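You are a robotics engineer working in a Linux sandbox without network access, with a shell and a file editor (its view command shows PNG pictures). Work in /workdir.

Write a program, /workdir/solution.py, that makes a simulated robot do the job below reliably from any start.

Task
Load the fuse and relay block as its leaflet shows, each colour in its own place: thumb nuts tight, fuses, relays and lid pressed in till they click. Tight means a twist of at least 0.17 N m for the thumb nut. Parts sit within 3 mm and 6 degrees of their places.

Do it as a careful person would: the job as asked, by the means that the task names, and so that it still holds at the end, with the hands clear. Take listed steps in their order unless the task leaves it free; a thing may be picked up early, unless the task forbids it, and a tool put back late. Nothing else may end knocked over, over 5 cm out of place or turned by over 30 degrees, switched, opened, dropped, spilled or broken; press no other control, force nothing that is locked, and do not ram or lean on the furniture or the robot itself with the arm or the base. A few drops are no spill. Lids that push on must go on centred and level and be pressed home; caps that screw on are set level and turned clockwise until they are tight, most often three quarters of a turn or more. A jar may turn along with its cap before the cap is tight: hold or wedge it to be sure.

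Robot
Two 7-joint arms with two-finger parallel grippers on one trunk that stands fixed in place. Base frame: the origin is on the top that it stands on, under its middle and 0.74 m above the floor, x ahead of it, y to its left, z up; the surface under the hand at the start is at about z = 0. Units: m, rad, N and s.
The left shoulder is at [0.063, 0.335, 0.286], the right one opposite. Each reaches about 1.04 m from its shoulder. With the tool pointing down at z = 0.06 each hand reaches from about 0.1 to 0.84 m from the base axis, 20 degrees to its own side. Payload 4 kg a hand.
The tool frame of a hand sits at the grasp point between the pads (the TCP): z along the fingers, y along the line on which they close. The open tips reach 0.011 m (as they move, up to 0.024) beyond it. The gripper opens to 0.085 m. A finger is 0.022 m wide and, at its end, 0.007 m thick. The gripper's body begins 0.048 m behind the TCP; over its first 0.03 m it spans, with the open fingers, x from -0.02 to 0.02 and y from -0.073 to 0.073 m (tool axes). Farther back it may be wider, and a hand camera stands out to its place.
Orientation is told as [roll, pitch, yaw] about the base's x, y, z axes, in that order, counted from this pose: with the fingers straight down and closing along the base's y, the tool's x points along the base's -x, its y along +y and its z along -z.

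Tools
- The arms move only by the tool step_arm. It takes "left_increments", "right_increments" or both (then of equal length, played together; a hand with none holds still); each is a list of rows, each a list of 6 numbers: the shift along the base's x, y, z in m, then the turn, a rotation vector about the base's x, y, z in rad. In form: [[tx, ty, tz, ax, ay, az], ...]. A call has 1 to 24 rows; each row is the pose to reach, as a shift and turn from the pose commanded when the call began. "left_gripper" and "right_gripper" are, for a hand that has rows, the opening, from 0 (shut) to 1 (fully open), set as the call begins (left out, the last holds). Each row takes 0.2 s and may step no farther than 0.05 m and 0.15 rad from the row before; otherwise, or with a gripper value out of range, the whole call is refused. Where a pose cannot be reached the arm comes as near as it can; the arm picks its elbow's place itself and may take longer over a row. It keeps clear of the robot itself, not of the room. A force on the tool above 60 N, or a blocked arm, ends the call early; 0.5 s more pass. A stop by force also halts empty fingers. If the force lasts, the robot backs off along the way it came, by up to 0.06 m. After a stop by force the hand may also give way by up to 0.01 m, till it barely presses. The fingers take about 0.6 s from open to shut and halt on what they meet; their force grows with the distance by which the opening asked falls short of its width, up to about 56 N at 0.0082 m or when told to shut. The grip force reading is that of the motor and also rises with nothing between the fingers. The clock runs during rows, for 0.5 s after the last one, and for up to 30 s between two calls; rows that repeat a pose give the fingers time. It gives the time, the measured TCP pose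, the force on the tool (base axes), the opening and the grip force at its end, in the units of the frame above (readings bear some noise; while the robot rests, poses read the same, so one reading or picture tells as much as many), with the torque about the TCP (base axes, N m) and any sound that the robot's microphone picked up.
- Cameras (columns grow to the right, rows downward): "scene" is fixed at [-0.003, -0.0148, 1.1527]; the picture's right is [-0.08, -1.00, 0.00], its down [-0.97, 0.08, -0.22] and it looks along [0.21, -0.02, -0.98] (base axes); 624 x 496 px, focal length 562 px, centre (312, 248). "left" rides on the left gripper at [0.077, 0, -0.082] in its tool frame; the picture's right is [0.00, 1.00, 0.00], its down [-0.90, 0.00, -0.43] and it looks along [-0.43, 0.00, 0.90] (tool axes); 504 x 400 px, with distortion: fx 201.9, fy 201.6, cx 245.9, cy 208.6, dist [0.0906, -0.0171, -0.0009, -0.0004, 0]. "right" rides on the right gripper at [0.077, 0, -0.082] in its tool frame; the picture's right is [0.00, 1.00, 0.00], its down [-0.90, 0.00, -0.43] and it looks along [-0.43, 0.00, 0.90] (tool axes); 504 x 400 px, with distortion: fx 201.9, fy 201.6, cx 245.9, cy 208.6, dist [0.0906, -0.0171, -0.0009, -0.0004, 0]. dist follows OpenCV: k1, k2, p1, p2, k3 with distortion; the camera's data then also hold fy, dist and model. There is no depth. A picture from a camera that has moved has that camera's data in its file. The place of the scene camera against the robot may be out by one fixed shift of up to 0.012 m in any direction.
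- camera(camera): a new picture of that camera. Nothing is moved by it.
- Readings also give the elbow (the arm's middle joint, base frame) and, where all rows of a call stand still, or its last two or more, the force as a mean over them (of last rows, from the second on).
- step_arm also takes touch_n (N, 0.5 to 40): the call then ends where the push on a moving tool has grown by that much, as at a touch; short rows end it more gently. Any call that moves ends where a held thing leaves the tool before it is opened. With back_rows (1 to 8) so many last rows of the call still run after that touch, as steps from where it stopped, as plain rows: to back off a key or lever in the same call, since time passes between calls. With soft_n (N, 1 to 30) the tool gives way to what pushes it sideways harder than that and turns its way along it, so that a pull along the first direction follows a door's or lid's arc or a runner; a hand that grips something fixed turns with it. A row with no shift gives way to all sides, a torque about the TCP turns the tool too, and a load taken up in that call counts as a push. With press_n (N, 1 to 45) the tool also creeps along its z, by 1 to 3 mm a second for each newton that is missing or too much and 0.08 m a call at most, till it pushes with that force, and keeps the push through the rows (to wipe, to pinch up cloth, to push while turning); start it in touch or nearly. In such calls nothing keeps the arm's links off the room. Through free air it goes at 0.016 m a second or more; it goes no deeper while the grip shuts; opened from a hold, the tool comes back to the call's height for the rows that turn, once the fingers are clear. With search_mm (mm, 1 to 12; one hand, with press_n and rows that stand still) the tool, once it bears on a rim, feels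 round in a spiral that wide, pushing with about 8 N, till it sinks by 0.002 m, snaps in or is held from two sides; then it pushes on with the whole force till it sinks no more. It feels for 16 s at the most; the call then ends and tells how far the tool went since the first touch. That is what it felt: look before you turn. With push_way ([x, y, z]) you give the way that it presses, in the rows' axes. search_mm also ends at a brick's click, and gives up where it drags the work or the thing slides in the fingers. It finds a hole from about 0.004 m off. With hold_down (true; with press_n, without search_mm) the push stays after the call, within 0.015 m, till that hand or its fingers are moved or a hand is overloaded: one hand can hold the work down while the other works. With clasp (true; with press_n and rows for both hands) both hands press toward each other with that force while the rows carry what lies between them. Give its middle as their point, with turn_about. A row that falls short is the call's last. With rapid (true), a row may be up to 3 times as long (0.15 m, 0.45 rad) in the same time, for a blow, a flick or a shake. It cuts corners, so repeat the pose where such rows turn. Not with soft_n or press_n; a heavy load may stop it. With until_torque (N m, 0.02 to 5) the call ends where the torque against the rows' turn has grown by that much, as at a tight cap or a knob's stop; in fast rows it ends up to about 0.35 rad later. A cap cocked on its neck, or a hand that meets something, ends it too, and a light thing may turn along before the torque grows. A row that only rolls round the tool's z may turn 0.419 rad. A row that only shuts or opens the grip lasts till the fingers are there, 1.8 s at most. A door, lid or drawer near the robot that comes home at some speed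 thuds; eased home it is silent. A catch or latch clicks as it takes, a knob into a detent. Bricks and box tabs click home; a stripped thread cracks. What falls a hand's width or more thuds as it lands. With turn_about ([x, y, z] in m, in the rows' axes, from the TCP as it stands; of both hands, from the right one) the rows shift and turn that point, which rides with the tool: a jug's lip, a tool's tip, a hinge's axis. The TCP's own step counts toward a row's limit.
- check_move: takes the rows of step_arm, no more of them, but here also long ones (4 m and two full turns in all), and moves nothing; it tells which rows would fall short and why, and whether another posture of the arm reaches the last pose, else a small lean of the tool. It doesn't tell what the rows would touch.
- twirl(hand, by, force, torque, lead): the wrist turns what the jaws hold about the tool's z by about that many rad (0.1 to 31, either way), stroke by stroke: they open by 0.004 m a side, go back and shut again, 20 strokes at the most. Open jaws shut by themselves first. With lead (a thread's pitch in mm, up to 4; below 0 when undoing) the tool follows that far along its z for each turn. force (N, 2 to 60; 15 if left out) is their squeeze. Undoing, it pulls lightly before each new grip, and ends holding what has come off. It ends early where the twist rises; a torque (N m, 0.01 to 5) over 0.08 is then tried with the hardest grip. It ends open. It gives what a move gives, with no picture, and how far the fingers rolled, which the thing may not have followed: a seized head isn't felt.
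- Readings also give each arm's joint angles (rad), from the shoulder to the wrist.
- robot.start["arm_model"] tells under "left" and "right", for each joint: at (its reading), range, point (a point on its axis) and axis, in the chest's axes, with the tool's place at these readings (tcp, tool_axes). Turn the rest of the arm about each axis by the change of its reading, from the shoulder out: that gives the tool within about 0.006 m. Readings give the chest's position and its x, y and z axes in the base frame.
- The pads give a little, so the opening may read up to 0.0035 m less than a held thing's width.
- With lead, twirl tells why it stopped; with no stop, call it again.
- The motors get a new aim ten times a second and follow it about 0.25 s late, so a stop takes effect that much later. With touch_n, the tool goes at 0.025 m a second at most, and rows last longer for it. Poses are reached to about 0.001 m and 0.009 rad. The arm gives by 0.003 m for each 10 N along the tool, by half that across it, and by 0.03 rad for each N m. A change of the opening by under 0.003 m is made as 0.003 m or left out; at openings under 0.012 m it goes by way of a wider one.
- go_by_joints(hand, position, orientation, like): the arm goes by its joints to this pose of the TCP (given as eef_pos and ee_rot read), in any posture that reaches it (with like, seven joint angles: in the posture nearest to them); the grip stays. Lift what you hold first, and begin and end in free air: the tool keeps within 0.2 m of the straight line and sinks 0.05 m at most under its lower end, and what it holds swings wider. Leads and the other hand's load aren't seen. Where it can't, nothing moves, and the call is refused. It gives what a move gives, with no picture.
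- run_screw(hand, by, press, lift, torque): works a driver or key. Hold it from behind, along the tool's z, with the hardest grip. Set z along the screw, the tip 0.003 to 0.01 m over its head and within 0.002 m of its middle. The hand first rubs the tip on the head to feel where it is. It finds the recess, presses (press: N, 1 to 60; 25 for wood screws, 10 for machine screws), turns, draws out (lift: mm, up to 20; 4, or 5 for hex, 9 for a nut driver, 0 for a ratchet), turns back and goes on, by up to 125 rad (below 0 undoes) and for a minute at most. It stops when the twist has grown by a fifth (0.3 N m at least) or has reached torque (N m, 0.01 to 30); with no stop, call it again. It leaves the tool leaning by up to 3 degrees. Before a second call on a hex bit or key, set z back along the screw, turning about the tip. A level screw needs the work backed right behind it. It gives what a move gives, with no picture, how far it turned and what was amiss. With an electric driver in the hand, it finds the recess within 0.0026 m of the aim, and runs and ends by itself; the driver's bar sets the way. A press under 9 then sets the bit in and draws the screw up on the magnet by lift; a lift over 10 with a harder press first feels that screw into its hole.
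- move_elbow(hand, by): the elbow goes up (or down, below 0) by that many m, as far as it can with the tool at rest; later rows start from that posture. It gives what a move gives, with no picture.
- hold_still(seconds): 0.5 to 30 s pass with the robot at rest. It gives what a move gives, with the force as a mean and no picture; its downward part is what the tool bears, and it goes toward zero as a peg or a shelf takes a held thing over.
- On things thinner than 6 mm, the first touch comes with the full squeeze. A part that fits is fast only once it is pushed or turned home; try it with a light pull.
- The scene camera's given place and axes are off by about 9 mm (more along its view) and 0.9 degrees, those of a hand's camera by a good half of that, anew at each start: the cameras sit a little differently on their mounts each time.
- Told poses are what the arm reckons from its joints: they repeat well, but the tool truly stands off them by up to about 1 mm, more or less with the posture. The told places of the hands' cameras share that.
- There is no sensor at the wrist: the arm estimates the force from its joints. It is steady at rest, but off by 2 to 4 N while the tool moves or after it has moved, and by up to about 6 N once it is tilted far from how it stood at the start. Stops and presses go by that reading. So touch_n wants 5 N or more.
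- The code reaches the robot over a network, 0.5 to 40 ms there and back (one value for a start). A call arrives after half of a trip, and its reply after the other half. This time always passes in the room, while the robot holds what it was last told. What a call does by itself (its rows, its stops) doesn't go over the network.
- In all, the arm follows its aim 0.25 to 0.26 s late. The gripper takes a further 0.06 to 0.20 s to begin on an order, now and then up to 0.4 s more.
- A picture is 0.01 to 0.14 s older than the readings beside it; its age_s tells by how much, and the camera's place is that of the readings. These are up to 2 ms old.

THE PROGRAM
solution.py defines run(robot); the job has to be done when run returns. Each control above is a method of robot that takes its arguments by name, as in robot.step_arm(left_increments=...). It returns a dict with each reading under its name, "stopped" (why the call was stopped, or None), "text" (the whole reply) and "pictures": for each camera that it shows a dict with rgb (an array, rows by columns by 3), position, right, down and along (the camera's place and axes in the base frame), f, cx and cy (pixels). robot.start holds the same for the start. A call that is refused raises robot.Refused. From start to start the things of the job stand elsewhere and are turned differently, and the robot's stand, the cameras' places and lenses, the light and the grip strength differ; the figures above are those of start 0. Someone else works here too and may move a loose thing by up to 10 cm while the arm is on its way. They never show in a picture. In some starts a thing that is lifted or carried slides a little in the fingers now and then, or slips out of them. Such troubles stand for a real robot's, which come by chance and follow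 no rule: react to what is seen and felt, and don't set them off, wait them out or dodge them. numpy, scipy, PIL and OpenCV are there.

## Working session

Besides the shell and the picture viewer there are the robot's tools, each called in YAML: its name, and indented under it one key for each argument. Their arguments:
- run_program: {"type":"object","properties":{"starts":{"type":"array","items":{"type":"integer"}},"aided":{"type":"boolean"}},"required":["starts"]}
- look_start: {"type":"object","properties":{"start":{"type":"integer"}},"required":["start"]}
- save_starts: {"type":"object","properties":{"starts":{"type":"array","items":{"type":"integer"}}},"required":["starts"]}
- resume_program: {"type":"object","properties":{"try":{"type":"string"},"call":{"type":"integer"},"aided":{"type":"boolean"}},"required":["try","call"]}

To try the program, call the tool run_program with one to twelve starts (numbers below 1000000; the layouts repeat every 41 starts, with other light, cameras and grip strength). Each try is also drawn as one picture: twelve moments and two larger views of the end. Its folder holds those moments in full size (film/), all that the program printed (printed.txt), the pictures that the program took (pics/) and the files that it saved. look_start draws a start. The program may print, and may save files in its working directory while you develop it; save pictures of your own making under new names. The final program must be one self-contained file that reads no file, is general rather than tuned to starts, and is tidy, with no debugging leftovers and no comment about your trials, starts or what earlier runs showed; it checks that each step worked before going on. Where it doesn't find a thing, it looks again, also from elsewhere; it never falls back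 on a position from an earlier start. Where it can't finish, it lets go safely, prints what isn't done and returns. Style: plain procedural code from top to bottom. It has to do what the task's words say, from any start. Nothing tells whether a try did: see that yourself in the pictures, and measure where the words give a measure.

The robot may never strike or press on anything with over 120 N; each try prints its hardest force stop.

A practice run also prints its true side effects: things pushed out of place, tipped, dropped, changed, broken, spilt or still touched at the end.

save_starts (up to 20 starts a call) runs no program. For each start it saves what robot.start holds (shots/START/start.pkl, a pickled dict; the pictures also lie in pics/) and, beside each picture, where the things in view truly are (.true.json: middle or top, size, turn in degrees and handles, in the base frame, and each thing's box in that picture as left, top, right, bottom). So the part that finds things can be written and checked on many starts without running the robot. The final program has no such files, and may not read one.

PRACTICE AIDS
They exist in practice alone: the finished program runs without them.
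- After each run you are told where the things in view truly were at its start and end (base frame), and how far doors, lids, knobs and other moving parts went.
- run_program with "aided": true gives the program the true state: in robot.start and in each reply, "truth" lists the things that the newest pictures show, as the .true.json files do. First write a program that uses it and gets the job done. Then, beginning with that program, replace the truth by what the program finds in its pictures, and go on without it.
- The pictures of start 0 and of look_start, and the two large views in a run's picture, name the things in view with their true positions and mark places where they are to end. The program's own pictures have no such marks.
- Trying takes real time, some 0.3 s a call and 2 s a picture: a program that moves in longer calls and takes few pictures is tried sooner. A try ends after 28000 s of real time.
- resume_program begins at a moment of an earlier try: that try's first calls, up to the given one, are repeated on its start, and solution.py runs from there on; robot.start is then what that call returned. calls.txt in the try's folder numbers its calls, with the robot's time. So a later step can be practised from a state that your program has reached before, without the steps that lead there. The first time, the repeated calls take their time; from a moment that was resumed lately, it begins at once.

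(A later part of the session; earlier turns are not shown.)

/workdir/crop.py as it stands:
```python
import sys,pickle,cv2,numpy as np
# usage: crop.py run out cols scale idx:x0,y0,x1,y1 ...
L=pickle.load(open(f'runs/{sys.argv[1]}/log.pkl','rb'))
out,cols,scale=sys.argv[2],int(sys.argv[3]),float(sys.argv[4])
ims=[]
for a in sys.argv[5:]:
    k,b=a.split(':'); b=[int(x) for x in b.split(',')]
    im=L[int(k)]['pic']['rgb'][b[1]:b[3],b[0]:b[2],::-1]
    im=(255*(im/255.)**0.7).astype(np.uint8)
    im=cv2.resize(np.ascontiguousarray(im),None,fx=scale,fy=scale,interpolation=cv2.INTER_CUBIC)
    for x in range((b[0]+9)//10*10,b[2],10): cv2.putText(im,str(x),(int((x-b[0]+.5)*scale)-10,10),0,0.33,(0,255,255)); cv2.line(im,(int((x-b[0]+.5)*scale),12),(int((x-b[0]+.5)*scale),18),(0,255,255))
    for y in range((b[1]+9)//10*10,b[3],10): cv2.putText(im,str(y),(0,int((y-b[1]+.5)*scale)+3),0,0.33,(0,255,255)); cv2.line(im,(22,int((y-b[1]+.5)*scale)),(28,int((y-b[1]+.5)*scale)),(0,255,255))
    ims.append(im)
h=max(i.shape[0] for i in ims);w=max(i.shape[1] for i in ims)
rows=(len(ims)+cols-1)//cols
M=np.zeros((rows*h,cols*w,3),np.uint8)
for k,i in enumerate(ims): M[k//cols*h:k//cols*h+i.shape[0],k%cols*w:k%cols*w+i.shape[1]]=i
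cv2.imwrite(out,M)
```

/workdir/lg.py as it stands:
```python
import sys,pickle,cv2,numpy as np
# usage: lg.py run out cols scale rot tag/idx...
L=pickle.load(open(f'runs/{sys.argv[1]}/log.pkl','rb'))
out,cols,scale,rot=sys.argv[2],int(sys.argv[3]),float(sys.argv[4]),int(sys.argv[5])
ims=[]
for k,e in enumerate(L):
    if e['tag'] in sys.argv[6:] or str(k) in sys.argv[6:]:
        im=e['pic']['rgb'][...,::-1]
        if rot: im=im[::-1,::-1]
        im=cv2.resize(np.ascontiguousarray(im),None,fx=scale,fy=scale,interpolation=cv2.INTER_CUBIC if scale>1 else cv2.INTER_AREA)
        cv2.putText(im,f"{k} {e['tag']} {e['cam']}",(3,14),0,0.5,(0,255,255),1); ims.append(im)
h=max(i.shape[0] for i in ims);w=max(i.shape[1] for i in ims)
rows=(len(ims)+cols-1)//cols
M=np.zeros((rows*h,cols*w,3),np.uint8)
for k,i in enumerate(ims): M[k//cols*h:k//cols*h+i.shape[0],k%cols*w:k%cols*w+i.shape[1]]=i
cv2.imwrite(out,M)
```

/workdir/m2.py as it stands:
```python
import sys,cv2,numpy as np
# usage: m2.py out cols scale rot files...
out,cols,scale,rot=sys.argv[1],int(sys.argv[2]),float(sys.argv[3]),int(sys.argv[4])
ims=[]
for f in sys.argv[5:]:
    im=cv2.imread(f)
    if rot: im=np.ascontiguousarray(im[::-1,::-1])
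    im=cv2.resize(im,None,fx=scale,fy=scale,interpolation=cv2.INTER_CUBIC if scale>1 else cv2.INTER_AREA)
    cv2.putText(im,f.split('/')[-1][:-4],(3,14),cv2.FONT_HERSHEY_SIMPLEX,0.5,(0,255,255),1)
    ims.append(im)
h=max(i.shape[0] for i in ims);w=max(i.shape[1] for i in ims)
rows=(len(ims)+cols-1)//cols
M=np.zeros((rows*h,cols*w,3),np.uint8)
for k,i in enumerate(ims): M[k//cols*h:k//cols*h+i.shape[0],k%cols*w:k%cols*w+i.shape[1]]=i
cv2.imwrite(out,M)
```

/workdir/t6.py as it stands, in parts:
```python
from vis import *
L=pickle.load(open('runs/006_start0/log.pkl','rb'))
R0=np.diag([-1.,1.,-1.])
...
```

View /workdir/v/a.png

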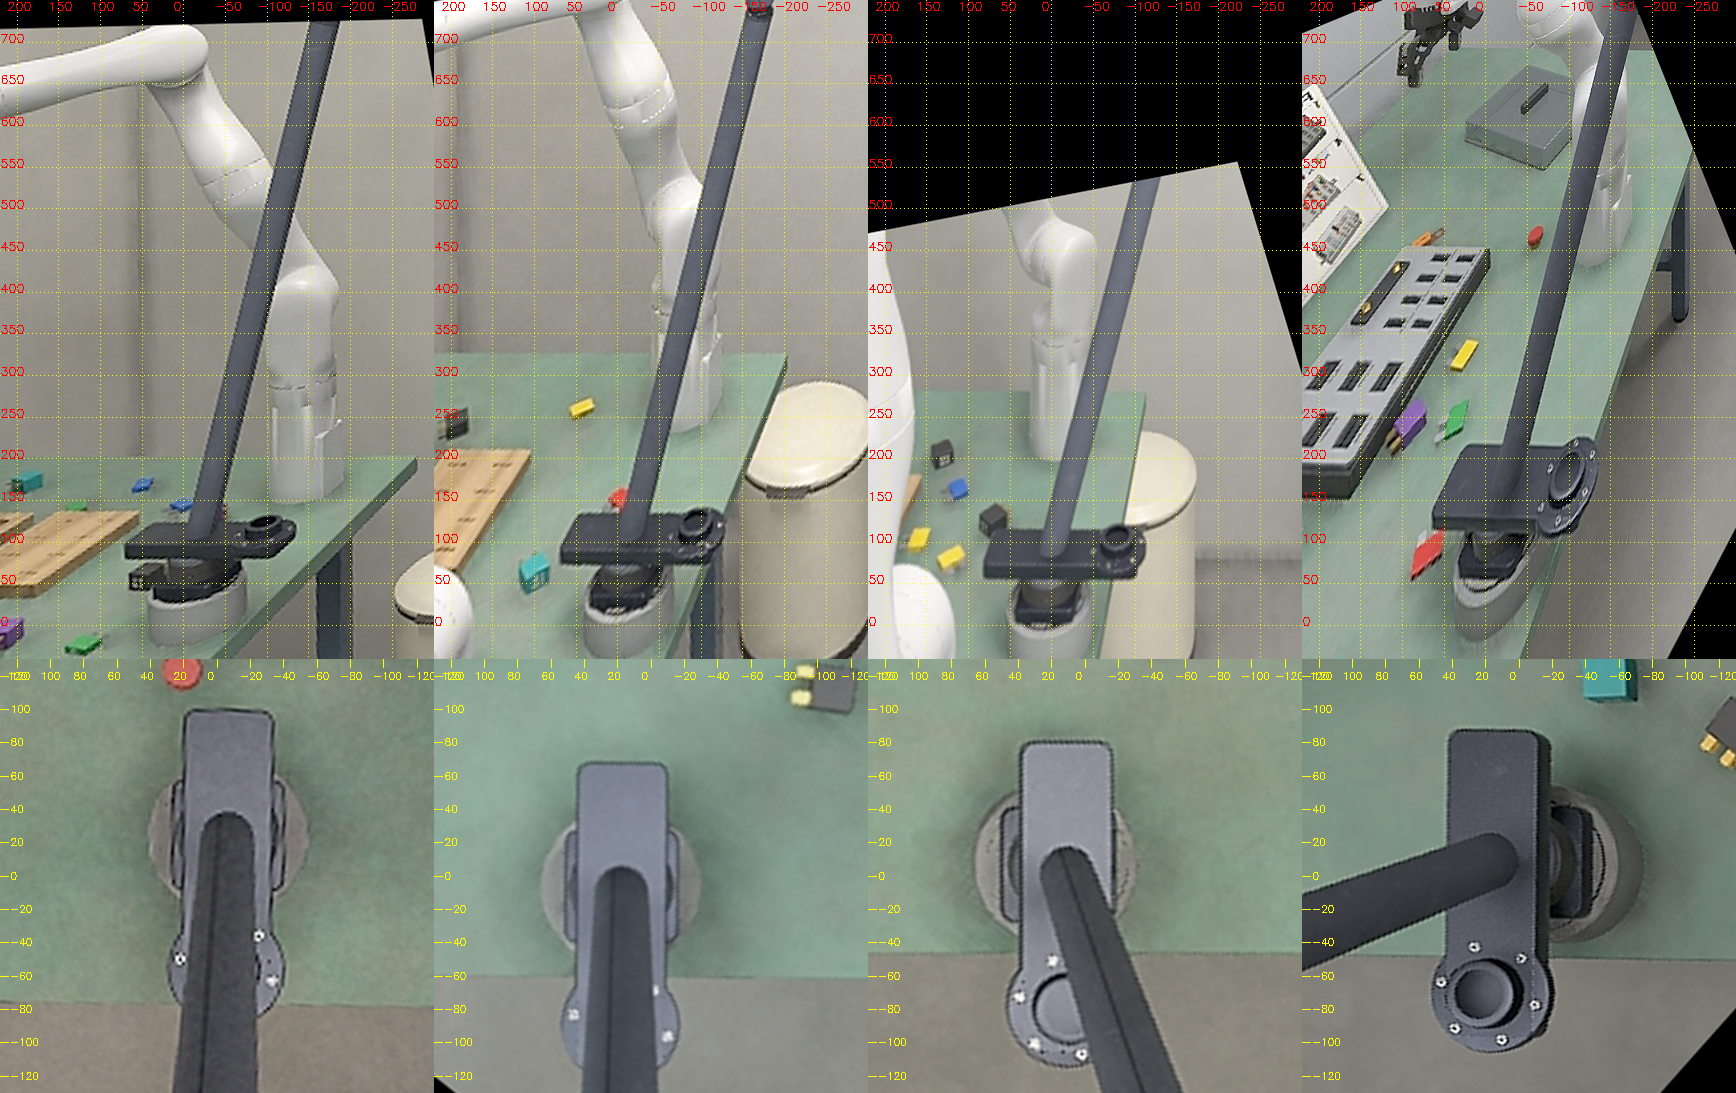

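```bash
cd /workdir
cat > build.sh <<'E'
#!/bin/bash
cd /workdir; { for f in src/[0-8]*.py; do cat $f; echo; echo; done; cat ${@:-src/90_run.py}; } > solution.py; python3 -m py_compile solution.py
E
chmod +x build.sh
cat > src/00_head.py <<'E'
"""Loads the fuse and relay block as its leaflet shows.

Both hand cameras are calibrated on the block, the top is surveyed and the leaflet is read.
Then main fuse, thumb nuts, fuses, relays and lid are fitted in the leaflet's order.
A pose is a pair (position, rotation matrix) in the base frame; units are m, rad and N.
"""
import itertools

import cv2
import numpy as np
from scipy.optimize import least_squares, linear_sum_assignment
from scipy.spatial.transform import Rotation

HANDS = ("left", "right")
OTHER = {"left": "right", "right": "left"}
X, Y, Z = np.eye(3)

# The robot.
TOOL_DOWN = np.diag([-1.0, 1.0, -1.0])
UPPER_ARM, FOREARM, WRIST_TO_TCP = 0.421, 0.314, 0.309
FULL_OPENING = 0.085
CAMERA_IN_TOOL = np.array([0.077, 0.0, -0.082])

# The block, in its own frame: origin on the top under its middle, x toward the studs.
DECK_Z, POCKET_RIM_Z, PLINTH_Z = 0.0445, 0.0428, 0.0505
DECK_HALF = (0.077, 0.117)
FUSE_POCKETS = [(x, y) for x in (-0.005, -0.051) for y in (0.101, 0.073, 0.045, 0.017)]
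RELAY_POCKETS = [(x, y) for x in (0.049, 0.0, -0.049) for y in (-0.0397, -0.0897)]
POCKETS = ([(x, y, 0.015, 0.0049) for x, y in FUSE_POCKETS]
           + [(x, y, 0.0115, 0.0145) for x, y in RELAY_POCKETS])
STUDS = [(0.0524, 0.077), (0.0524, 0.026)]

# The leaflet's stand.
LEAFLET_WIDTH, LEAFLET_LENGTH, LEAFLET_SLOPE = 0.42, 0.305, np.radians(60)

now = {}        # the newest readings
shoulder = {}   # per hand, where its shoulder is
mount = {}      # per hand, how its camera sits off its told place: shift and turn
white = {}      # per camera, the gains that make the block's deck neutral
block = {}      # per hand, the block's pose as that hand finds it
fixtures = {}   # by name, the boxes of things that are in the way
parts = []      # the job's things
held = {}       # per hand, the part in it and that part's pose in the tool frame
E
cat > src/10_geometry.py <<'E'
# ---------------------------------------------------------------- geometry

def turn(vector):
    return Rotation.from_rotvec(vector).as_matrix()


def turn_of(matrix):
    return Rotation.from_matrix(matrix).as_rotvec()


def length(vector):
    return np.linalg.norm(vector, axis=-1)


def unit(vector):
    return vector / np.maximum(length(vector), 1e-12)[..., None]


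def wrap(angle):
    return (angle + np.pi) % (2 * np.pi) - np.pi


def about_z(angle):
    return turn(np.multiply.outer(angle, Z))


def chain(a, b):
    """The pose b, given in the frame a. Either may be an array of poses."""
    return a[0] + np.einsum("...ij,...j->...i", a[1], b[0]), a[1] @ b[1]


def invert(pose):
    back = np.swapaxes(pose[1], -1, -2)
    return -np.einsum("...ij,...j->...i", back, pose[0]), back


def place(pose, points):
    return pose[0][..., None, :] + points @ np.swapaxes(pose[1], -1, -2)


def shifted(pose, shift):
    return pose[0] + shift, pose[1]


def pick_out(poses, index):
    return poses[0][index], poses[1][index]


def gap_between(a, b):
    return length(a[0] - b[0]), length(turn_of(a[1] @ b[1].T))


def corners(half):
    return np.array(list(itertools.product((-1, 1), repeat=3))) * half


def box(pose, middle, half):
    return pose[0] + pose[1] @ np.array(middle, float), pose[1], np.array(half, float)


def box_distance(points, a_box):
    beyond = np.abs((points - a_box[0]) @ a_box[1]) - a_box[2]
    return length(np.maximum(beyond, 0)) + np.minimum(beyond.max(-1), 0)


def rod_distance(points, rod):
    start, end, radius = rod
    along = np.clip((points - start) @ (end - start) / ((end - start) @ (end - start)), 0, 1)
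    return length(points - start - along[..., None] * (end - start)) - radius
E
cat > src/20_clearance.py <<'E'
# ---------------------------------------------------------------- reach and clearance

def tool_pose(hand):
    rotation = Rotation.from_euler("xyz", now[hand + "_ee_rot"]).as_matrix() @ TOOL_DOWN
    return np.array(now[hand + "_eef_pos"], float), rotation


def opening(hand):
    return now[hand + "_gripper_width"]


def tip_reach(width):
    """How far the fingertips stand beyond the TCP: they swing forward as they shut."""
    return np.sqrt(0.0575 ** 2 - (width / 2 - 0.0057) ** 2) - 0.033


def hand_balls(width):
    """The hand as balls (x, y, z, radius) in the tool frame; the radii hold a margin."""
    tip, balls = tip_reach(width), []
    for side in (-1, 1):
        for back in np.linspace(0, 0.036, 7):
            for out in (0, 0.0075 + back / 7):
                balls += [(x, side * (width / 2 + out), tip - back, 0)
                          for x in np.linspace(-0.011, 0.011, 4)]
        joints = np.array([(width / 2 + 0.007, tip - 0.046), (width / 2 + 0.024, tip - 0.053),
                           (0.054 + width / 7, -0.075), (0.035, -0.085)])
        for start, end, count in zip(joints, joints[1:], (2, 4, 2)):
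            for y, z in np.linspace(start, end, count, endpoint=False):
                balls += [(x, side * y, z, 0.010) for x in (-0.0115, 0.0115)]
    balls += [(0, y, -0.071, 0.024) for y in (-0.02, 0, 0.02)]
    balls += [(0, 0, z, 0.045) for z in np.arange(-0.115, -0.28, -0.03)]
    balls += [(-0.046, y, z, 0.017) for y in (-0.009, 0.009) for z in (-0.094, -0.113)]
    balls += [(0.081, 0, -0.098, 0.025), (0.055, 0, -0.118, 0.015), (0, 0, -WRIST_TO_TCP, 0.07)]
    balls += [(0.056, y, -0.158, 0.028) for y in (-0.026, 0, 0.026)]
    return np.array(balls)


def robot_rods(hand):
    """What of the robot this hand has to keep off: its own foot, the post and the other arm."""
    other = OTHER[hand]
    tcp, rotation = tool_pose(other)
    elbow, wrist = np.array(now[other + "_elbow"]), tcp - WRIST_TO_TCP * rotation[:, 2]
    rods = [(shoulder[h] * [1, 1, 0], shoulder[h] * [1, 1, 0.5], 0.053) for h in HANDS]
    rods += [(shoulder[h] * [1, 1, 0.6], shoulder[h], 0.068) for h in HANDS]
    rods += [(-0.05 * Z, 0.025 * Z, 0.052), (0.1 * Z, np.array([-0.15, 0, 0.72]), 0.03),
             (shoulder[other], elbow, 0.08), (elbow, wrist, 0.08), (wrist, tcp, 0.11)]
    return rods


def clearance(hand, poses, balls, boxes):
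    """For each tool pose, the least distance of the balls from top, boxes and robot."""
    points = place(poses, balls[:, :3])
    least = points[..., 2].copy()
    low, high = points.min((0, 1)) - 0.1, points.max((0, 1)) + 0.1
    for a_box in boxes + [(np.array([-0.017, 0, 0.095]), np.eye(3), np.array([0.095, 0.03, 0.018]))]:
        span = np.abs(a_box[1]) @ a_box[2]
        if (a_box[0] + span > low).all() and (a_box[0] - span < high).all():
            least = np.minimum(least, box_distance(points, a_box))
    for rod in robot_rods(hand):
        if (np.maximum(*rod[:2]) + rod[2] > low).all() and (np.minimum(*rod[:2]) - rod[2] < high).all():
            least = np.minimum(least, rod_distance(points, rod))
    return (least - balls[:, 3]).min(-1)


def obstacles(without=None):
    boxes = [a_box for group in fixtures.values() for a_box in group]
    in_hand = [entry[0] for entry in held.values()]
    for part in parts:
        if part is not without and all(part is not other for other in in_hand):
            boxes += part_boxes(part)
    return boxes


def arm_terms(hand, poses):
    """Tool poses as the arm has them: the wrist's bearing, distance and height from the
    arm's foot, the tool's lean (two numbers) and its twist, 0 with the camera outward."""
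    wrist = poses[0] - WRIST_TO_TCP * poses[1][..., 2] - shoulder[hand] * [1, 1, 0]
    bearing = np.arctan2(wrist[..., 1], wrist[..., 0])
    rotation = about_z(-bearing) @ poses[1]
    axis = np.cross(-Z, rotation[..., 2])
    lean = unit(axis) * np.arctan2(length(axis), -rotation[..., 2, 2])[..., None]
    upright = turn(-lean) @ rotation
    twist = np.arctan2(upright[..., 1, 0], upright[..., 0, 0])
    return np.stack([bearing, length(wrist[..., :2]), wrist[..., 2], lean[..., 0], lean[..., 1], twist], -1)


def poses_of_terms(hand, terms):
    lean = turn(np.concatenate([terms[..., 3:5], 0 * terms[..., :1]], -1))
    rotation = about_z(terms[..., 0]) @ lean @ about_z(terms[..., 5] + np.pi) @ TOOL_DOWN
    wrist = np.stack([terms[..., 1] * np.cos(terms[..., 0]), terms[..., 1] * np.sin(terms[..., 0]),
                      terms[..., 2]], -1) + shoulder[hand] * [1, 1, 0]
    return wrist + WRIST_TO_TCP * rotation[..., 2], rotation


def strain(hand, poses):
    """How awkward each pose is for the arm: 0 is easy, and infinite is out of reach."""
    terms = arm_terms(hand, poses)
    bearing, out, rise = terms[..., 0], terms[..., 1], terms[..., 2] - shoulder[hand][2]
    span = np.hypot(out, rise)
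    inner = np.arccos(np.clip((FOREARM ** 2 + span ** 2 - UPPER_ARM ** 2) / (2 * FOREARM * span), -1, 1))
    slope = np.arctan2(rise, out) - inner
    forearm = np.stack([np.cos(slope) * np.cos(bearing), np.cos(slope) * np.sin(bearing), np.sin(slope)], -1)
    bend = np.arccos(np.clip((forearm * poses[1][..., 2]).sum(-1), -1, 1))
    cost = (np.maximum(0.29 - out, 0) * 20 + np.maximum(span - 0.66, 0) * 15 + np.maximum(bend - 1.65, 0) * 3
            + np.maximum(0.25 - bend, 0) * 2 + np.maximum(np.abs(terms[..., 5]) - 2.5, 0)
            + np.maximum(np.abs(bearing) - 1.3, 0) * 2)
    return np.where((out > 0.254) & (span < 0.718) & (bend < 1.97) & (np.abs(bearing) < 2.2), cost, np.inf)
E
cat > src/30_motion.py <<'E'
# ---------------------------------------------------------------- motion

def note(reply):
    now.update(reply)
    return reply


def rows_for(start, poses):
    """Poses as rows: shifts and turns from the start, the turns running on past half a circle."""
    turns, last = turn_of(poses[1] @ start[1].T), np.zeros(3)
    for k, vector in enumerate(turns):
        turns[k] = last = min((vector + n * 2 * np.pi * unit(vector) for n in (-1, 0, 1)),
                              key=lambda option: length(option - last))
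    return np.hstack([poses[0] - start[0], turns])


def straight(start, end, count=None):
    shift, angle = gap_between(start, end)
    count = count or int(max(shift / 0.008, angle / 0.03)) + 1
    share = np.arange(1, count + 1)[:, None] / count
    return start[0] + share * (end[0] - start[0]), turn(share * turn_of(end[1] @ start[1].T)) @ start[1]


def joined(*paths):
    return np.concatenate([path[0] for path in paths]), np.concatenate([path[1] for path in paths])


def step(robot, hand, rows, width=None, **options):
    options[hand + "_increments"] = np.asarray(rows, float).tolist()
    if width is not None:
        options[hand + "_gripper"] = float(np.clip(width / FULL_OPENING, 0, 1))
    return note(robot.step_arm(**options))


def follow(robot, hand, path, width=None, pace=0.045, **options):
    """Plays a finely divided path in as few rows as the pace allows. Tells why it stopped, if it did."""
    while len(path[0]):
        fine = rows_for(tool_pose(hand), path)
        rows, last, k = [], np.zeros(6), 0
        while k < len(fine) and len(rows) < 24 and length(last[3:]) < 2.6:
            excess = np.maximum(length(fine[k:, :3] - last[:3]) / pace, length(fine[k:, 3:] - last[3:]) / 0.145)
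            if excess[0] > 1:
                last = last + (fine[k] - last) / (excess[0] + 0.01)
            else:
                k += int(np.argmax(excess > 1)) or len(excess)
                last = fine[k - 1]
            rows.append(last)
        reply = step(robot, hand, rows, width, **options)
        if reply["stopped"]:
            return reply["stopped"]
        path = pick_out(path, slice(k, None))
    return None


def go_straight(robot, hand, pose, width=None, pace=0.045, **options):
    start = tool_pose(hand)
    shift, angle = gap_between(start, pose)
    count = int(max(shift / pace, angle / 0.145) * 1.02) + 1
    return follow(robot, hand, straight(start, pose, count), width, pace, **options)


def set_fingers(robot, hand, width, rows=1):
    return step(robot, hand, np.zeros((rows, 6)), width)


def carried_balls(hand, width):
    balls = hand_balls(width)
    if hand in held:
        part, in_tool = held[hand]
        balls = np.vstack([balls, np.pad(place(in_tool, part_outline(part["kind"])), ((0, 0), (0, 1)))])
    return balls


def routes(hand, goal, width):
    """Yields clear paths to the goal: up, round the arm's own foot, and down. The easiest come first."""
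    start, balls, boxes = tool_pose(hand), carried_balls(hand, width), obstacles()
    joints = now[hand + "_joint angles"]
    wound = (joints[4] + joints[6]) * (-1 if hand == "left" else 1)
    ends = clearance(hand, (np.array([start[0], goal[0]]), np.array([start[1], goal[1]])), balls, boxes)
    first, last = arm_terms(hand, start), arm_terms(hand, goal)
    twist = wound + wrap(first[5] - wound)
    twists = [t for t in last[5] + np.array([-2 * np.pi, 0, 2 * np.pi]) if abs(t) < 4.0]
    for end_twist in sorted(twists, key=lambda t: abs(t - twist) + 6 * max(abs(t) - 2.9, 0)):
        for height, bulge in sorted(itertools.product((0, 0.09, 0.13, 0.18, 0.25, 0.33, 0.4), (0, 0.08, -0.08, 0.18)),
                                    key=lambda option: option[0] + 2 * abs(option[1])):
            up = shifted(start, max(height - start[0][2], 0) * Z)
            over = shifted(goal, max(height - goal[0][2], 0) * Z)
            a, b = arm_terms(hand, up), arm_terms(hand, over)
            a[5], b[5] = twist, end_twist
            share = np.linspace(0, 1, int(np.abs((b - a) * [40, 80, 80, 30, 30, 25]).max() + 200 * abs(bulge)) + 2)[1:]
            terms = a + share[:, None] * (b - a)
            terms[:, 1] = np.maximum(terms[:, 1] + bulge * np.sin(np.pi * share), min(a[1], b[1], 0.26))
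            path = joined(straight(start, up), poses_of_terms(hand, terms), straight(over, goal))
            reach = np.abs(path[0] - start[0]).sum(1), np.abs(path[0] - goal[0]).sum(1)
            wanted = np.minimum(0.022, np.minimum(ends[0] + 0.1 * reach[0], ends[1] + 0.1 * reach[1]) - 0.002)
            if (clearance(hand, path, balls, boxes) > wanted).all():
                yield path
                break


def arm_can_follow(robot, hand, path):
    rows = rows_for(tool_pose(hand), path)
    keep = np.unique(np.linspace(len(rows) - 1, 0, 24, endpoint=False).round().astype(int))
    try:
        reply = robot.check_move(**{hand + "_increments": rows[keep].tolist()})
    except robot.Refused:
        return False
    return not any("fall short" in name for name in reply)


def find_route(robot, hand, goal, width, then=None):
    """A route to the goal that the arm can follow, and go on from to the pose 'then'."""
    for path in routes(hand, goal, width):
        if arm_can_follow(robot, hand, joined(path, straight(goal, then)) if then else path):
            return path
    return None


def travel(robot, hand, goal, width=None, then=None):
    """Takes the hand to the goal through free air. Tells whether it got there."""
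    path = find_route(robot, hand, goal, opening(hand) if width is None else max(width, opening(hand)), then)
    if path is None or follow(robot, hand, path, width):
        return False
    shift, angle = gap_between(tool_pose(hand), goal)
    if shift > 0.003 or angle > 0.03:
        go_straight(robot, hand, goal)
        shift, angle = gap_between(tool_pose(hand), goal)
    return shift < 0.004 and angle < 0.04


def rest_pose(hand):
    side = 1 if hand == "left" else -1
    return poses_of_terms(hand, np.array([0.6 * side, 0.33, 0.66, 0, 0, 0]))


def unwind(robot, hand):
    """Brings an arm that stands high in free air to its rest pose, elbow up and wrist unwound."""
    position, rotation = rest_pose(hand)
    try:
        note(robot.go_by_joints(hand=hand, position=position.tolist(), like=[-0.6, -0.1, 0, 1.7, 0, 1.5, 0],
                                orientation=Rotation.from_matrix(rotation @ TOOL_DOWN).as_euler("xyz").tolist()))
    except robot.Refused:
        return False
    return True


def park(robot, hand):
    goal = rest_pose(hand)
    if gap_between(tool_pose(hand), goal)[0] > 0.01 and not travel(robot, hand, goal):
        pose = tool_pose(hand)
        go_straight(robot, hand, shifted(pose, max(0.38 - pose[0][2], 0) * Z))
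        unwind(robot, hand)
    if np.abs(now[hand + "_joint angles"])[[2, 4]].max() > 1.3 and hand not in held:
        unwind(robot, hand)
E
cat > src/40_camera.py <<'E'
# ---------------------------------------------------------------- cameras

def view_of(name, picture):
    """A picture with all that is needed to use it later."""
    left, _, right = np.linalg.svd(np.array([picture["right"], picture["down"], picture["along"]]).T)
    view = {"name": name, "rgb": np.asarray(picture["rgb"], np.uint8),
            "told": (np.array(picture["position"], float), left @ right),
            "focal": np.array([picture["f"], picture.get("fy", picture["f"])]),
            "centre": np.array([picture["cx"], picture["cy"]]),
            "dist": np.array(picture.get("dist", np.zeros(5)), float)}
    if name in HANDS:
        view.update(tool=tool_pose(name), opening=opening(name))
    return view


def snap(robot, name):
    return view_of(name, robot.camera(camera=name)["pictures"][name])


def eye(view, correction=None):
    """The camera's true pose."""
    correction = mount.get(view["name"], np.zeros(6)) if correction is None else correction
    return chain(view["told"], (correction[:3], turn(correction[3:])))


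def project(view, points, pose=None):
    pose = pose or eye(view)
    local = (points - pose[0]) @ pose[1]
    flat = local[..., :2] / np.maximum(local[..., 2:], 0.005)
    k1, k2, p1, p2, k3 = view["dist"]
    x, y = np.clip(flat[..., 0], -2, 2), np.clip(flat[..., 1], -2, 2)
    r2 = np.minimum(x * x + y * y, 3.0)
    bent = flat * (1 + r2 * (k1 + r2 * (k2 + r2 * k3)))[..., None]
    bent += np.stack([2 * p1 * x * y + p2 * (r2 + 2 * x * x), p1 * (r2 + 2 * y * y) + 2 * p2 * x * y], -1)
    return bent * view["focal"] + view["centre"]


def sight_lines(view, pixels):
    flat = (np.asarray(pixels, float) - view["centre"]) / view["focal"]
    flat = cv2.undistortPoints(flat.reshape(-1, 1, 2), np.eye(3), view["dist"]).reshape(flat.shape)
    return np.concatenate([flat, np.ones_like(flat[..., :1])], -1) @ eye(view)[1].T


def at_height(view, pixels, height):
    lines, origin = sight_lines(view, pixels), eye(view)[0]
    return origin + lines * ((height - origin[2]) / np.minimum(lines[..., 2], -1e-3))[..., None]


def sample(image, pixels, how=cv2.INTER_LINEAR):
    """The image at these pixels, 0 outside it."""
    grid = np.clip(pixels, -9, 9999).astype(np.float32).reshape(-1, pixels.shape[-2], 2)
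    pieces = [cv2.remap(image, grid[k:k + 30000], None, how) for k in range(0, len(grid), 30000)]
    return np.concatenate(pieces).reshape(pixels.shape[:-1] + image.shape[2:])


def plane(pose, half_x, half_y, cell):
    """A grid of points on a pose's xy plane; rows run along its x, columns along its y."""
    xs, ys = (np.arange(-round(half / cell), round(half / cell) + 1) * cell for half in (half_x, half_y))
    return pose[0] + xs[:, None, None] * pose[1][:, 0] + ys[None, :, None] * pose[1][:, 1]


def paint(view, mask, points, value=1):
    """Fills the outline of these points in a mask."""
    pixels = np.clip(project(view, points), -2000, 2000)
    cv2.fillConvexPoly(mask, cv2.convexHull((pixels * 16).astype(np.int32)), value, shift=4)


def unhidden(view):
    """The pixels that the camera's own hand leaves free."""
    if "free" not in view:
        view["free"] = np.ones(view["rgb"].shape[:2], np.uint8)
        if view["name"] in HANDS:
            half, tip = view["opening"] / 2, tip_reach(view["opening"])
            pad = [(x, half + out, tip - back) for x in (-0.0112, 0.0112)
                   for out, back in ((0, 0), (0.008, 0), (0, 0.04), (0.014, 0.04))]
            link = [(x, y, z) for x in (-0.02, 0.02) for y, z in
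                    ((half, tip - 0.04), (half + 0.032, tip - 0.044), (0.075, -0.06), (0.004 + half / 4, -0.06))]
            palm = [(x, y, z) for x in (-0.02, 0.014) for y in (-0.035, 0.035) for z in (-0.05, -0.07)]
            for piece, side in itertools.product((pad, link, palm), (-1, 1)):
                paint(view, view["free"], place(view["tool"], np.array(piece) * [1, side, 1]), 0)
    return view["free"]


def looking_at(target, distance, bearing, elevation, above_middle=0.3):
    """Tool poses from which the hand's camera sees the target clear of the fingers.
    The camera stands off the target toward the bearing; past a quarter turn of elevation it is upside down."""
    slant = np.arcsin(0.43) - above_middle
    rotation = (about_z(np.asarray(bearing) + np.pi)
                @ turn(np.multiply.outer(np.asarray(elevation) - np.pi / 2 + slant, Y)) @ TOOL_DOWN)
    line = np.array([-np.sin(slant), 0, np.cos(slant)])
    return target - rotation @ (CAMERA_IN_TOOL + distance * line), rotation
E
cat > src/45_block.py <<'E'
# ---------------------------------------------------------------- the block, and calibration on it

def flat_pose(x, y, yaw):
    return np.array([x, y, 0.0]), about_z(yaw)


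def deck_drawing(cell, yaw):
    """The block from above, light with dark pockets, and the mask of its deck."""
    points = plane(flat_pose(0, 0, -yaw), 0.142, 0.142, cell / 2)
    x, y = points[..., 0], points[..., 1]
    drawing = np.ones(x.shape, np.float32)
    for px, py, half_x, half_y in POCKETS + [(*np.mean(STUDS, 0), 0.0125, 0.038)]:
        drawing[(abs(x - px) < half_x) & (abs(y - py) < half_y)] = 0
    deck = (abs(x) < DECK_HALF[0]) & (abs(y) < DECK_HALF[1])
    return cv2.blur(drawing, (3, 3))[::2, ::2], deck[::2, ::2].astype(np.float32)


def match_deck(view, pose, reach, cell, yaws):
    """Where the deck fits best within reach of the pose: (fit, position, yaw from the pose's)."""
    points = plane(shifted(pose, POCKET_RIM_Z * Z), reach[0] + 0.142, reach[1] + 0.142, cell)
    pixels = project(view, points)
    seen = sample(unhidden(view).astype(np.float32), pixels)
    light = sample(view["rgb"].min(2).astype(np.float32), pixels)
    light = (light - cv2.blur(light * seen, (25, 25)) / (cv2.blur(seen, (25, 25)) + 1e-3)) * seen
    best = (0, pose[0], 0)
    for yaw in yaws:
        drawing, deck = deck_drawing(cell, yaw)
        drawing = (drawing - cv2.blur(drawing * deck, (25, 25)) / (cv2.blur(deck, (25, 25)) + 1e-3)) * deck
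        energy = cv2.matchTemplate(light * light, deck, cv2.TM_CCORR) + 50 * deck.sum()
        fit = cv2.matchTemplate(light, drawing, cv2.TM_CCORR) / np.sqrt(energy * (drawing ** 2).sum())
        row, column = np.unravel_index(fit.argmax(), fit.shape)
        if fit.max() > best[0]:
            best = (fit.max(), points[row + len(deck) // 2, column + len(deck) // 2] * [1, 1, 0], yaw)
    return best


def find_block(views):
    found = [match_deck(view, flat_pose(0.35, 0, 0), (0.25, 0.45), 0.003, np.radians(np.arange(-180, 180, 6)))
             + (view["name"] in HANDS,) for view in views]
    fit, position, yaw, _ = max(found, key=lambda entry: entry[0] + 0.1 * entry[3])
    return (position, about_z(yaw)) if fit > 0.5 else None


def pocket_rims():
    """Points on the pockets' rims, and the ways that lead from them out onto the deck."""
    points, ways = [], []
    for x, y, half_x, half_y in POCKETS:
        for side in (-1, 1):
            for share in np.linspace(-0.7, 0.7, 2 if half_y < 0.01 else 5):
                points.append((x + side * half_x, y + share * half_y, POCKET_RIM_Z))
                ways.append(side * X)
            for share in np.linspace(-0.7, 0.7, 5):
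                points.append((x + share * half_x, y + side * half_y, POCKET_RIM_Z))
                ways.append(side * Y)
    return np.array(points), np.array(ways)


def find_edges(view, image, points, ways, reach):
    """Looks along each way for the steepest rise of the image near its point, which lies on a level edge.
    Gives the pixels found, the edges' normals and the image's values before and after the rise."""
    pixels = project(view, points)
    along = unit(project(view, points + 1e-4 * np.cross(ways, Z)) - pixels)
    normals = along[:, ::-1] * [1, -1]
    normals *= np.sign(((project(view, points + 1e-4 * ways) - pixels) * normals).sum(1))[:, None]
    steps = np.arange(-reach - 1.25, reach + 1.3, 0.25)
    values = sample(image, pixels[:, None] + steps[:, None] * normals[:, None], cv2.INTER_CUBIC)
    rise = values[:, 8:] - values[:, :-8]
    each, k = np.arange(len(points)), rise[:, 1:-1].argmax(1) + 1
    before, at, after = rise[each, k - 1], rise[each, k], rise[each, k + 1]
    fraction = np.clip((before - after) / np.minimum(2 * (before - 2 * at + after), -1e-6), -1, 1)
    found = pixels + (steps[k + 4] + fraction / 4)[:, None] * normals
    return found, normals, values[each, k], values[each, k + 8]


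def rim_measures(view, pose, reach):
    """The pockets' rims as the view shows them: (points in the block's frame, pixels, normals)."""
    points, ways = pocket_rims()
    world, outward = place(pose, points), ways @ pose[1].T
    pixels, normals, dark, light = find_edges(view, view["rgb"][..., 2].astype(np.float32), world, outward, reach)
    toward = unit(eye(view)[0] - world)
    free = sample(cv2.erode(unhidden(view), np.ones((9, 9)), borderValue=0), pixels, cv2.INTER_NEAREST)
    good = (dark < 0.75 * light) & (light - dark > 15) & (free > 0) & ((toward * outward).sum(1) < 0.75 * toward[:, 2])
    return points[good], pixels[good], normals[good]


def rim_misfit(view, measures, pose, camera=None):
    return ((project(view, place(pose, measures[0]), camera) - measures[1]) * measures[2]).sum(1)


def moved(pose, change):
    return pose[0] + change[:3], turn(change[3:]) @ pose[1]


def measure_block(view, pose):
    """Locks on to the pockets in one view. Gives their measures, or None if they don't fit."""
    fit, position, yaw = match_deck(view, pose, (0.04, 0.04), 0.001, np.radians(np.arange(-4, 5, 2)))
    pose = position, about_z(yaw) @ pose[1]
    for reach in (4, 3, 2, 1.5):
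        measures = rim_measures(view, pose, reach)
        if fit < 0.35 or len(measures[0]) < 60:
            return None
        result = least_squares(lambda change: rim_misfit(view, measures, moved(pose, change)), np.zeros(6),
                               loss="soft_l1", f_scale=0.3, x_scale=1e-3)
        pose = moved(pose, result.x)
    return measures if np.median(np.abs(result.fun)) < 0.4 else None


def fit_mount(hand, sights, guess):
    """Finds the camera's mounting and the block's pose that explain all views of the pockets."""
    def misfit(x):
        return np.concatenate([rim_misfit(view, measures, flat_pose(*x[:3]), eye(view, x[3:]))
                               for view, measures in sights])

    start = np.r_[guess[0][:2], turn_of(guess[1])[2], np.zeros(6)]
    result = least_squares(misfit, start, loss="soft_l1", f_scale=0.3, x_scale=1e-3)
    block[hand], mount[hand] = flat_pose(*result.x[:3]), result.x[3:]
    bare = place(block[hand], np.array([(x, -0.008, DECK_Z) for x in np.linspace(-0.06, 0.06, 25)]))
    deck = np.median([np.median(sample(view["rgb"], project(view, bare)), 0) for view, _ in sights], 0)
    white[hand] = 150 / deck
    for view, _ in sights:
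        view.pop("free", None)
    return np.median(np.abs(result.fun)) < 0.6


def set_block_boxes(pose):
    fixtures["block"] = [box(pose, (0, 0, 0), (0.081, 0.121, 0.037)), box(pose, (0, 0, 0), (*DECK_HALF, DECK_Z)),
                         box(pose, (0, 0, 0), (0.012, 0.141, 0.007)),
                         box(pose, (*np.mean(STUDS, 0), 0), (0.0125, 0.038, PLINTH_Z))]


def calibrate(robot, hand, guess):
    """Looks at the block from ways as different as can be reached, and fits the camera to it."""
    bearings, slants = (grid.ravel() for grid in np.meshgrid(np.radians(np.arange(0, 360, 30)),
                                                             np.radians([-28, 0, 28])))
    poses = looking_at(guess[0] + DECK_Z * Z, 0.22, bearings, np.pi / 2 + slants)
    usable = (strain(hand, poses) < 1.2) & (clearance(hand, poses, hand_balls(FULL_OPENING), obstacles()) > 0.03)
    chosen = []
    while usable.any() and len(chosen) < 12:
        apart = sum(-1 / (0.1 + length(turn_of(poses[1] @ poses[1][k].T))) ** 2 for k in chosen)
        chosen.append(int(np.argmax(np.where(usable, apart - 0.3 * strain(hand, poses), -np.inf))))
        usable[chosen[-1]] = False
    twists, sights = arm_terms(hand, poses)[:, 5], []
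    way = -np.sign(arm_terms(hand, tool_pose(hand))[5]) or 1
    for k in sorted(chosen[:6], key=lambda k: way * twists[k]) + chosen[6:]:
        if travel(robot, hand, pick_out(poses, k), FULL_OPENING):
            view = snap(robot, hand)
            measures = measure_block(view, guess)
            sights += [(view, measures)] if measures else []
        if len(sights) >= 6 and fit_mount(hand, sights, guess):
            return [view for view, _ in sights]
    return []
E
cat > src/x_log.py <<'E'
import pickle, time
LOG=[]; _out=open('trace.txt','w')
def T(*a):
    print('[%.0f]'%now.get('time',0),*[np.round(x,4) if isinstance(x,(np.ndarray,float)) else x for x in a],file=_out,flush=True)
_snap=snap
def snap(robot,name):
    v=_snap(robot,name); v['tag']=TAG[0]; v['time']=now['time']; LOG.append(v); return v
TAG=['']
def dump(**extra):
    keep=('name','rgb','told','focal','centre','dist','tool','opening','tag','time','held')
    pickle.dump(dict(views=[{k:v[k] for k in keep if k in v} for v in LOG],mount=mount,white=white,block=block,shoulder=shoulder,fixtures=fixtures,now={k:v for k,v in now.items() if k not in('pictures',)},**extra),open('log.pkl','wb'))
_acf=arm_can_follow
def arm_can_follow(robot,hand,path):
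    rows = rows_for(tool_pose(hand), path)
    keep = np.unique(np.linspace(len(rows) - 1, 0, 24, endpoint=False).round().astype(int))
    try: reply = robot.check_move(**{hand + "_increments": rows[keep].tolist()})
    except robot.Refused as e: T('refused',e); return False
    bad=any("fall short" in name for name in reply)
    if bad: T('short',hand,path[0][-1],arm_terms(hand,pick_out(path,-1)).round(2),reply['text'][:300])
    return not bad
def begin(robot):
    note(robot.start)
    for hand in HANDS:
        points=robot.start['arm_model'][hand]['point']
        shoulder[hand]=np.array([points[0][0],points[0][1],points[1][2]])+robot.start['chest position']
    vs=[view_of(n,p) for n,p in robot.start['pictures'].items()]
    for v in vs: v['tag']='start'; LOG.append(v)
    return vs
E
cat > src/x_e3.py <<'E'
def run(robot):
    vs=begin(robot)
    fixtures['unknown']=[box(flat_pose(0.75,0,0),(0,0,0),(0.25,0.8,0.15))]
    for h in HANDS: park(robot,h); T(h,now[h+'_joint angles'],now[h+'_elbow'])
    TAG[0]='scene'; vs.append(snap(robot,'scene'))
    t=time.time(); g=find_block(vs); T('block',g[0],turn_of(g[1]),time.time()-t)
    set_block_boxes(g); del fixtures['unknown']
    sl=LEAFLET_SLOPE
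    fixtures['leaflet']=[box(chain(g,(np.array([.2,0,0]),turn(-sl*Y))),(LEAFLET_LENGTH/2,0,-.05),(LEAFLET_LENGTH/2,.215,.05))]
    fixtures['low']=[box(flat_pose(.4,0,0),(0,0,0),(.4,.8,.075))]
    for h in HANDS:
        TAG[0]='cal'; ok=calibrate(robot,h,g); T(h,len(ok),mount.get(h)*1e3,block[h][0],turn_of(block[h][1]),white[h])
        TAG[0]='survey'; s=1 if h=='left' else -1
        for x,y,b,el in ((.16,.0,0,75),(.12,.22,-30,65),(.12,.5,20,70),(.35,.45,0,90),(.58,.35,-90,90),(.42,.1,180,80)):
            tg=np.array([x,y*s,0]); best=None
            for db in (0,20,-20,40,-40,90,-90,180):
                p=looking_at(tg,.36,np.radians(b*s+db),np.radians(el),.15)
                if strain(h,p)<1.5 and clearance(h,(p[0][None],p[1][None]),hand_balls(.085),obstacles())[0]>.02 and travel(robot,h,p): snap(robot,h); T(h,tg,db,now[h+'_joint angles']); break
        TAG[0]='leaflet'
        p=looking_at(g[0]+[.225,-.137,.043],.19,np.pi,np.radians(62))
        if strain(h,p)<2 and travel(robot,h,p): snap(robot,h)
        park(robot,h)
    dump()
E
cat >> src/20_clearance.py <<'E'
E
./build.sh src/x_log.py src/x_e3.py
```

```text
(no output)
```

run_program:
  starts: [0]

```text
start 0: the program ran to its end; ended at 109 s after 81 calls; force stops 0; side effects: none; picture: runs/007_start0/film.png
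truly, at the start (base frame, m): main fuse middle [0.191, 0.16, 0.007], turned -92.0 degrees; maxi fuse middle [0.336, -0.247, 0.005], turned -104.0 degrees; maxi fuse middle [0.381, -0.243, 0.005], turned -26.0 degrees; maxi fuse middle [0.287, -0.231, 0.012], turned -17.0 degrees; maxi fuse middle [0.142, -0.028, 0.005], turned 160.0 degrees; maxi fuse middle [0.301, -0.565, 0.005], turned -152.0 degrees; maxi fuse middle [0.417, -0.147, 0.005], turned 164.0 degrees; maxi fuse middle [0.432, -0.214, 0.005], turned 139.0 degrees; plug-in relay middle [0.162, -0.214, 0.011], turned -172.0 degrees; plug-in relay middle [0.215, -0.24, 0.011], turned 1.0 degrees; plug-in relay middle [0.429, -0.084, 0.011], turned -87.0 degrees; plug-in relay middle [0.144, -0.127, 0.011], turned 146.0 degrees; plug-in relay middle [0.096, -0.218, 0.011], turned -91.0 degrees; thumb nut middle [0.105, 0.031, 0.013], turned 160.0 degrees; thumb nut middle [0.314, 0.055, 0.013], turned -111.0 degrees; fuse block lid middle [0.435, 0.311, 0.036], turned -126.0 degrees
truly, at the end (base frame, m): main fuse middle [0.191, 0.16, 0.007], turned -92.0 degrees; maxi fuse middle [0.336, -0.247, 0.005], turned -104.0 degrees; maxi fuse middle [0.381, -0.243, 0.005], turned -26.0 degrees; maxi fuse middle [0.287, -0.231, 0.012], turned -17.0 degrees; maxi fuse middle [0.142, -0.028, 0.005], turned 160.0 degrees; maxi fuse middle [0.301, -0.565, 0.005], turned -152.0 degrees; maxi fuse middle [0.053, -0.45, 0.005], turned -35.0 degrees; maxi fuse middle [0.417, -0.147, 0.005], turned 164.0 degrees; maxi fuse middle [0.432, -0.214, 0.005], turned 139.0 degrees; plug-in relay middle [0.162, -0.214, 0.011], turned -172.0 degrees; plug-in relay middle [0.215, -0.24, 0.011], turned 1.0 degrees; plug-in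 relay middle [0.429, -0.084, 0.011], turned -87.0 degrees; plug-in relay middle [0.144, -0.127, 0.011], turned 146.0 degrees; plug-in relay middle [0.212, -0.601, 0.011], turned -110.0 degrees; plug-in relay middle [0.096, -0.218, 0.011], turned -91.0 degrees; thumb nut middle [0.105, 0.031, 0.013], turned 160.0 degrees
```

```bash
cd /workdir; cat $(ls -d runs/* | tail -1)/trace.txt
```

```text
[7] left [-0.124, 0.042, 0.508, 1.682, -0.021, 1.429, 0.03] [0.0801, 0.339, 0.7059]
[16] right [-1.075, 0.07, -0.504, 1.656, 0.03, 1.426, -0.03] [0.0669, -0.3559, 0.706]
[16] block [ 0.281 -0.093  0.   ] [0. 0. 0.] 1.1999
[34] left 6 [ 2.8199 -1.7938  2.2355 12.8898 -3.1019  3.7675] [ 0.2747 -0.091   0.    ] [ 0.     0.    -0.005] [1.087  1.1029 1.1364]
[40] left [0.16 0.   0.  ] 0 [0.918, 0.169, -0.384, 1.838, 0.106, 1.145, -1.337]
[43] left [0.35 0.45 0.  ] -40 [-0.442, -0.005, 0.424, 2.079, -0.335, 1.089, 1.723]
[46] left [0.58 0.35 0.  ] 0 [-0.239, 0.599, 0.103, 1.218, -0.333, 1.428, 1.958]
[50] left [0.42 0.1  0.  ] 0 [0.316, 0.429, -0.3, 1.487, 0.056, 1.351, 2.534]
[84] right 6 [-0.4231  5.2703 -4.1151 17.4299 -7.9441 11.3754] [ 0.2753 -0.0912  0.    ] [ 0.      0.     -0.0121] [0.8902 0.9317 0.9901]
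[88] right [ 0.16 -0.    0.  ] 0 [0.956, 0.162, -0.339, 1.84, 0.093, 1.141, -1.33]
[92] right [ 0.35 -0.45  0.  ] 40 [-0.379, -0.01, 0.482, 2.084, -0.33, 1.082, 1.719]
[94] right [ 0.58 -0.35  0.  ] 0 [-0.173, 0.607, 0.232, 1.213, -0.403, 1.459, 2.018]
[98] right [ 0.42 -0.1   0.  ] 0 [0.386, 0.417, -0.188, 1.489, 0.007, 1.346, 2.574]
```

```bash
cd /workdir; cat > off.py <<'E'
import glob,pickle,sys,os,time,numpy as np,cv2
np.set_printoptions(precision=2,suppress=True,linewidth=170)
for f in sorted(glob.glob('/workdir/src/[0-8]*.py')): exec(compile(open(f).read(),f,'exec'),globals())
def load(run):
    d=glob.glob(f'/workdir/runs/{run}*')[0] if not os.path.isdir(run) else run
    L=pickle.load(open(d+'/log.pkl','rb'))
    for k in ('mount','white','block','shoulder','fixtures','now'): globals()[k].clear(); globals()[k].update(L[k])
    return L
def show(ims,out='/workdir/v/a.png',cols=4,scale=1.,labels=None,rot=False):
    o=[]
    for k,im in enumerate(ims):
        im=np.ascontiguousarray((im[::-1,::-1] if rot else im)[...,::-1]) if im.ndim==3 else cv2.cvtColor(np.clip(im,0,255).astype(np.uint8),cv2.COLOR_GRAY2BGR)
        if scale!=1: im=cv2.resize(im,None,fx=scale,fy=scale,interpolation=cv2.INTER_CUBIC if scale>1 else cv2.INTER_AREA)
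        cv2.putText(im,str(labels[k] if labels else k),(3,12),0,0.42,(0,255,255),1); o.append(im)
    h=max(i.shape[0] for i in o);w=max(i.shape[1] for i in o); cols=min(cols,len(o))
    M=np.zeros(((len(o)+cols-1)//cols*h,cols*w,3),np.uint8)
    for k,i in enumerate(o): M[k//cols*h:k//cols*h+i.shape[0],k%cols*w:k%cols*w+i.shape[1]]=i
    cv2.imwrite(out,M)
E
cat > t9.py <<'E'
exec(open('off.py').read())
L=load(sys.argv[1]); ims=[]
for h in HANDS:
    g=block[h]; mount.pop(h)
    S=[(v,measure_block(v,g)) for v in L['views'] if v['tag']=='cal' and v['name']==h]
    print([m is not None for v,m in S]); S=[s for s in S if s[1]]
    fit_mount(h,S,g); print(h,mount[h]*1e3,block[h][0]*1e3,turn_of(block[h][1])*1e3)
    for v,m in S:
        r=least_squares(lambda c:rim_misfit(v,m,moved(block[h],c)),np.zeros(6),loss='soft_l1',f_scale=.3,x_scale=1e-3)
        print(len(m[0]),Rotation.from_matrix(v['tool'][1]@TOOL_DOWN).as_euler('xyz'),r.x*1e3,np.median(abs(r.fun)).round(3))
        im=v['rgb'].copy(); im[unhidden(v)==0]=im[unhidden(v)==0]*0.5+[0,0,60]
        for p in m[1]: im[int(round(p[1])),int(round(p[0]))]=(255,0,0)
        ims.append(im)
show(ims,scale=.95)
E
python3 t9.py 007
```

```text
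[True, True, True, True, True, True]
left [ 2.83 -1.79  2.23 12.92 -3.11  3.62] [274.74 -90.98   0.  ] [ 0.    0.   -4.85]
199 [ 0.   -0.34 -1.57] [-0.35 -0.43 -0.38 -5.68  5.71 -2.33] 0.164
232 [ 0.    0.15 -2.61] [-0.27 -0.05 -0.4  -7.08  5.19 -0.53] 0.211
216 [ 0.   -0.34  3.14] [-0.19 -0.12 -0.02 -3.97  7.34  1.16] 0.232
232 [-0.01  0.14  1.57] [-0.07 -0.2  -0.08 -4.43  0.3   0.84] 0.277
232 [0.   0.64 0.53] [ 0.16  0.17  0.12 -5.78 -2.1   2.54] 0.168
232 [0.   0.14 0.  ] [ 0.14 -0.05  0.07 -4.09 -3.75  1.23] 0.229
[True, True, True, True, True, True]
right [-0.47  5.24 -4.13 17.32 -7.8  11.51] [275.34 -91.2    0.  ] [  0.     0.   -12.27]
232 [-0.    0.15  0.  ] [-0.14 -0.06 -0.22 -5.39 -1.6   0.39] 0.242
212 [-0.    0.63 -1.05] [-0.06  0.37 -0.64  4.85  0.3  -0.42] 0.204
201 [-0.   -0.34 -1.57] [-0.37 -0.38 -0.45 -5.7   3.86 -0.96] 0.162
232 [ 0.   -0.35  3.14] [ 0.35 -0.09  0.16 -6.21 -5.45  0.95] 0.252
203 [-0.   -0.34  2.09] [ 0.29 -0.02  0.01  2.62  2.37 -0.34] 0.227
214 [0.   0.64 1.57] [-0.13 -0.21 -0.5  -8.26 -2.85  2.87] 0.228
```

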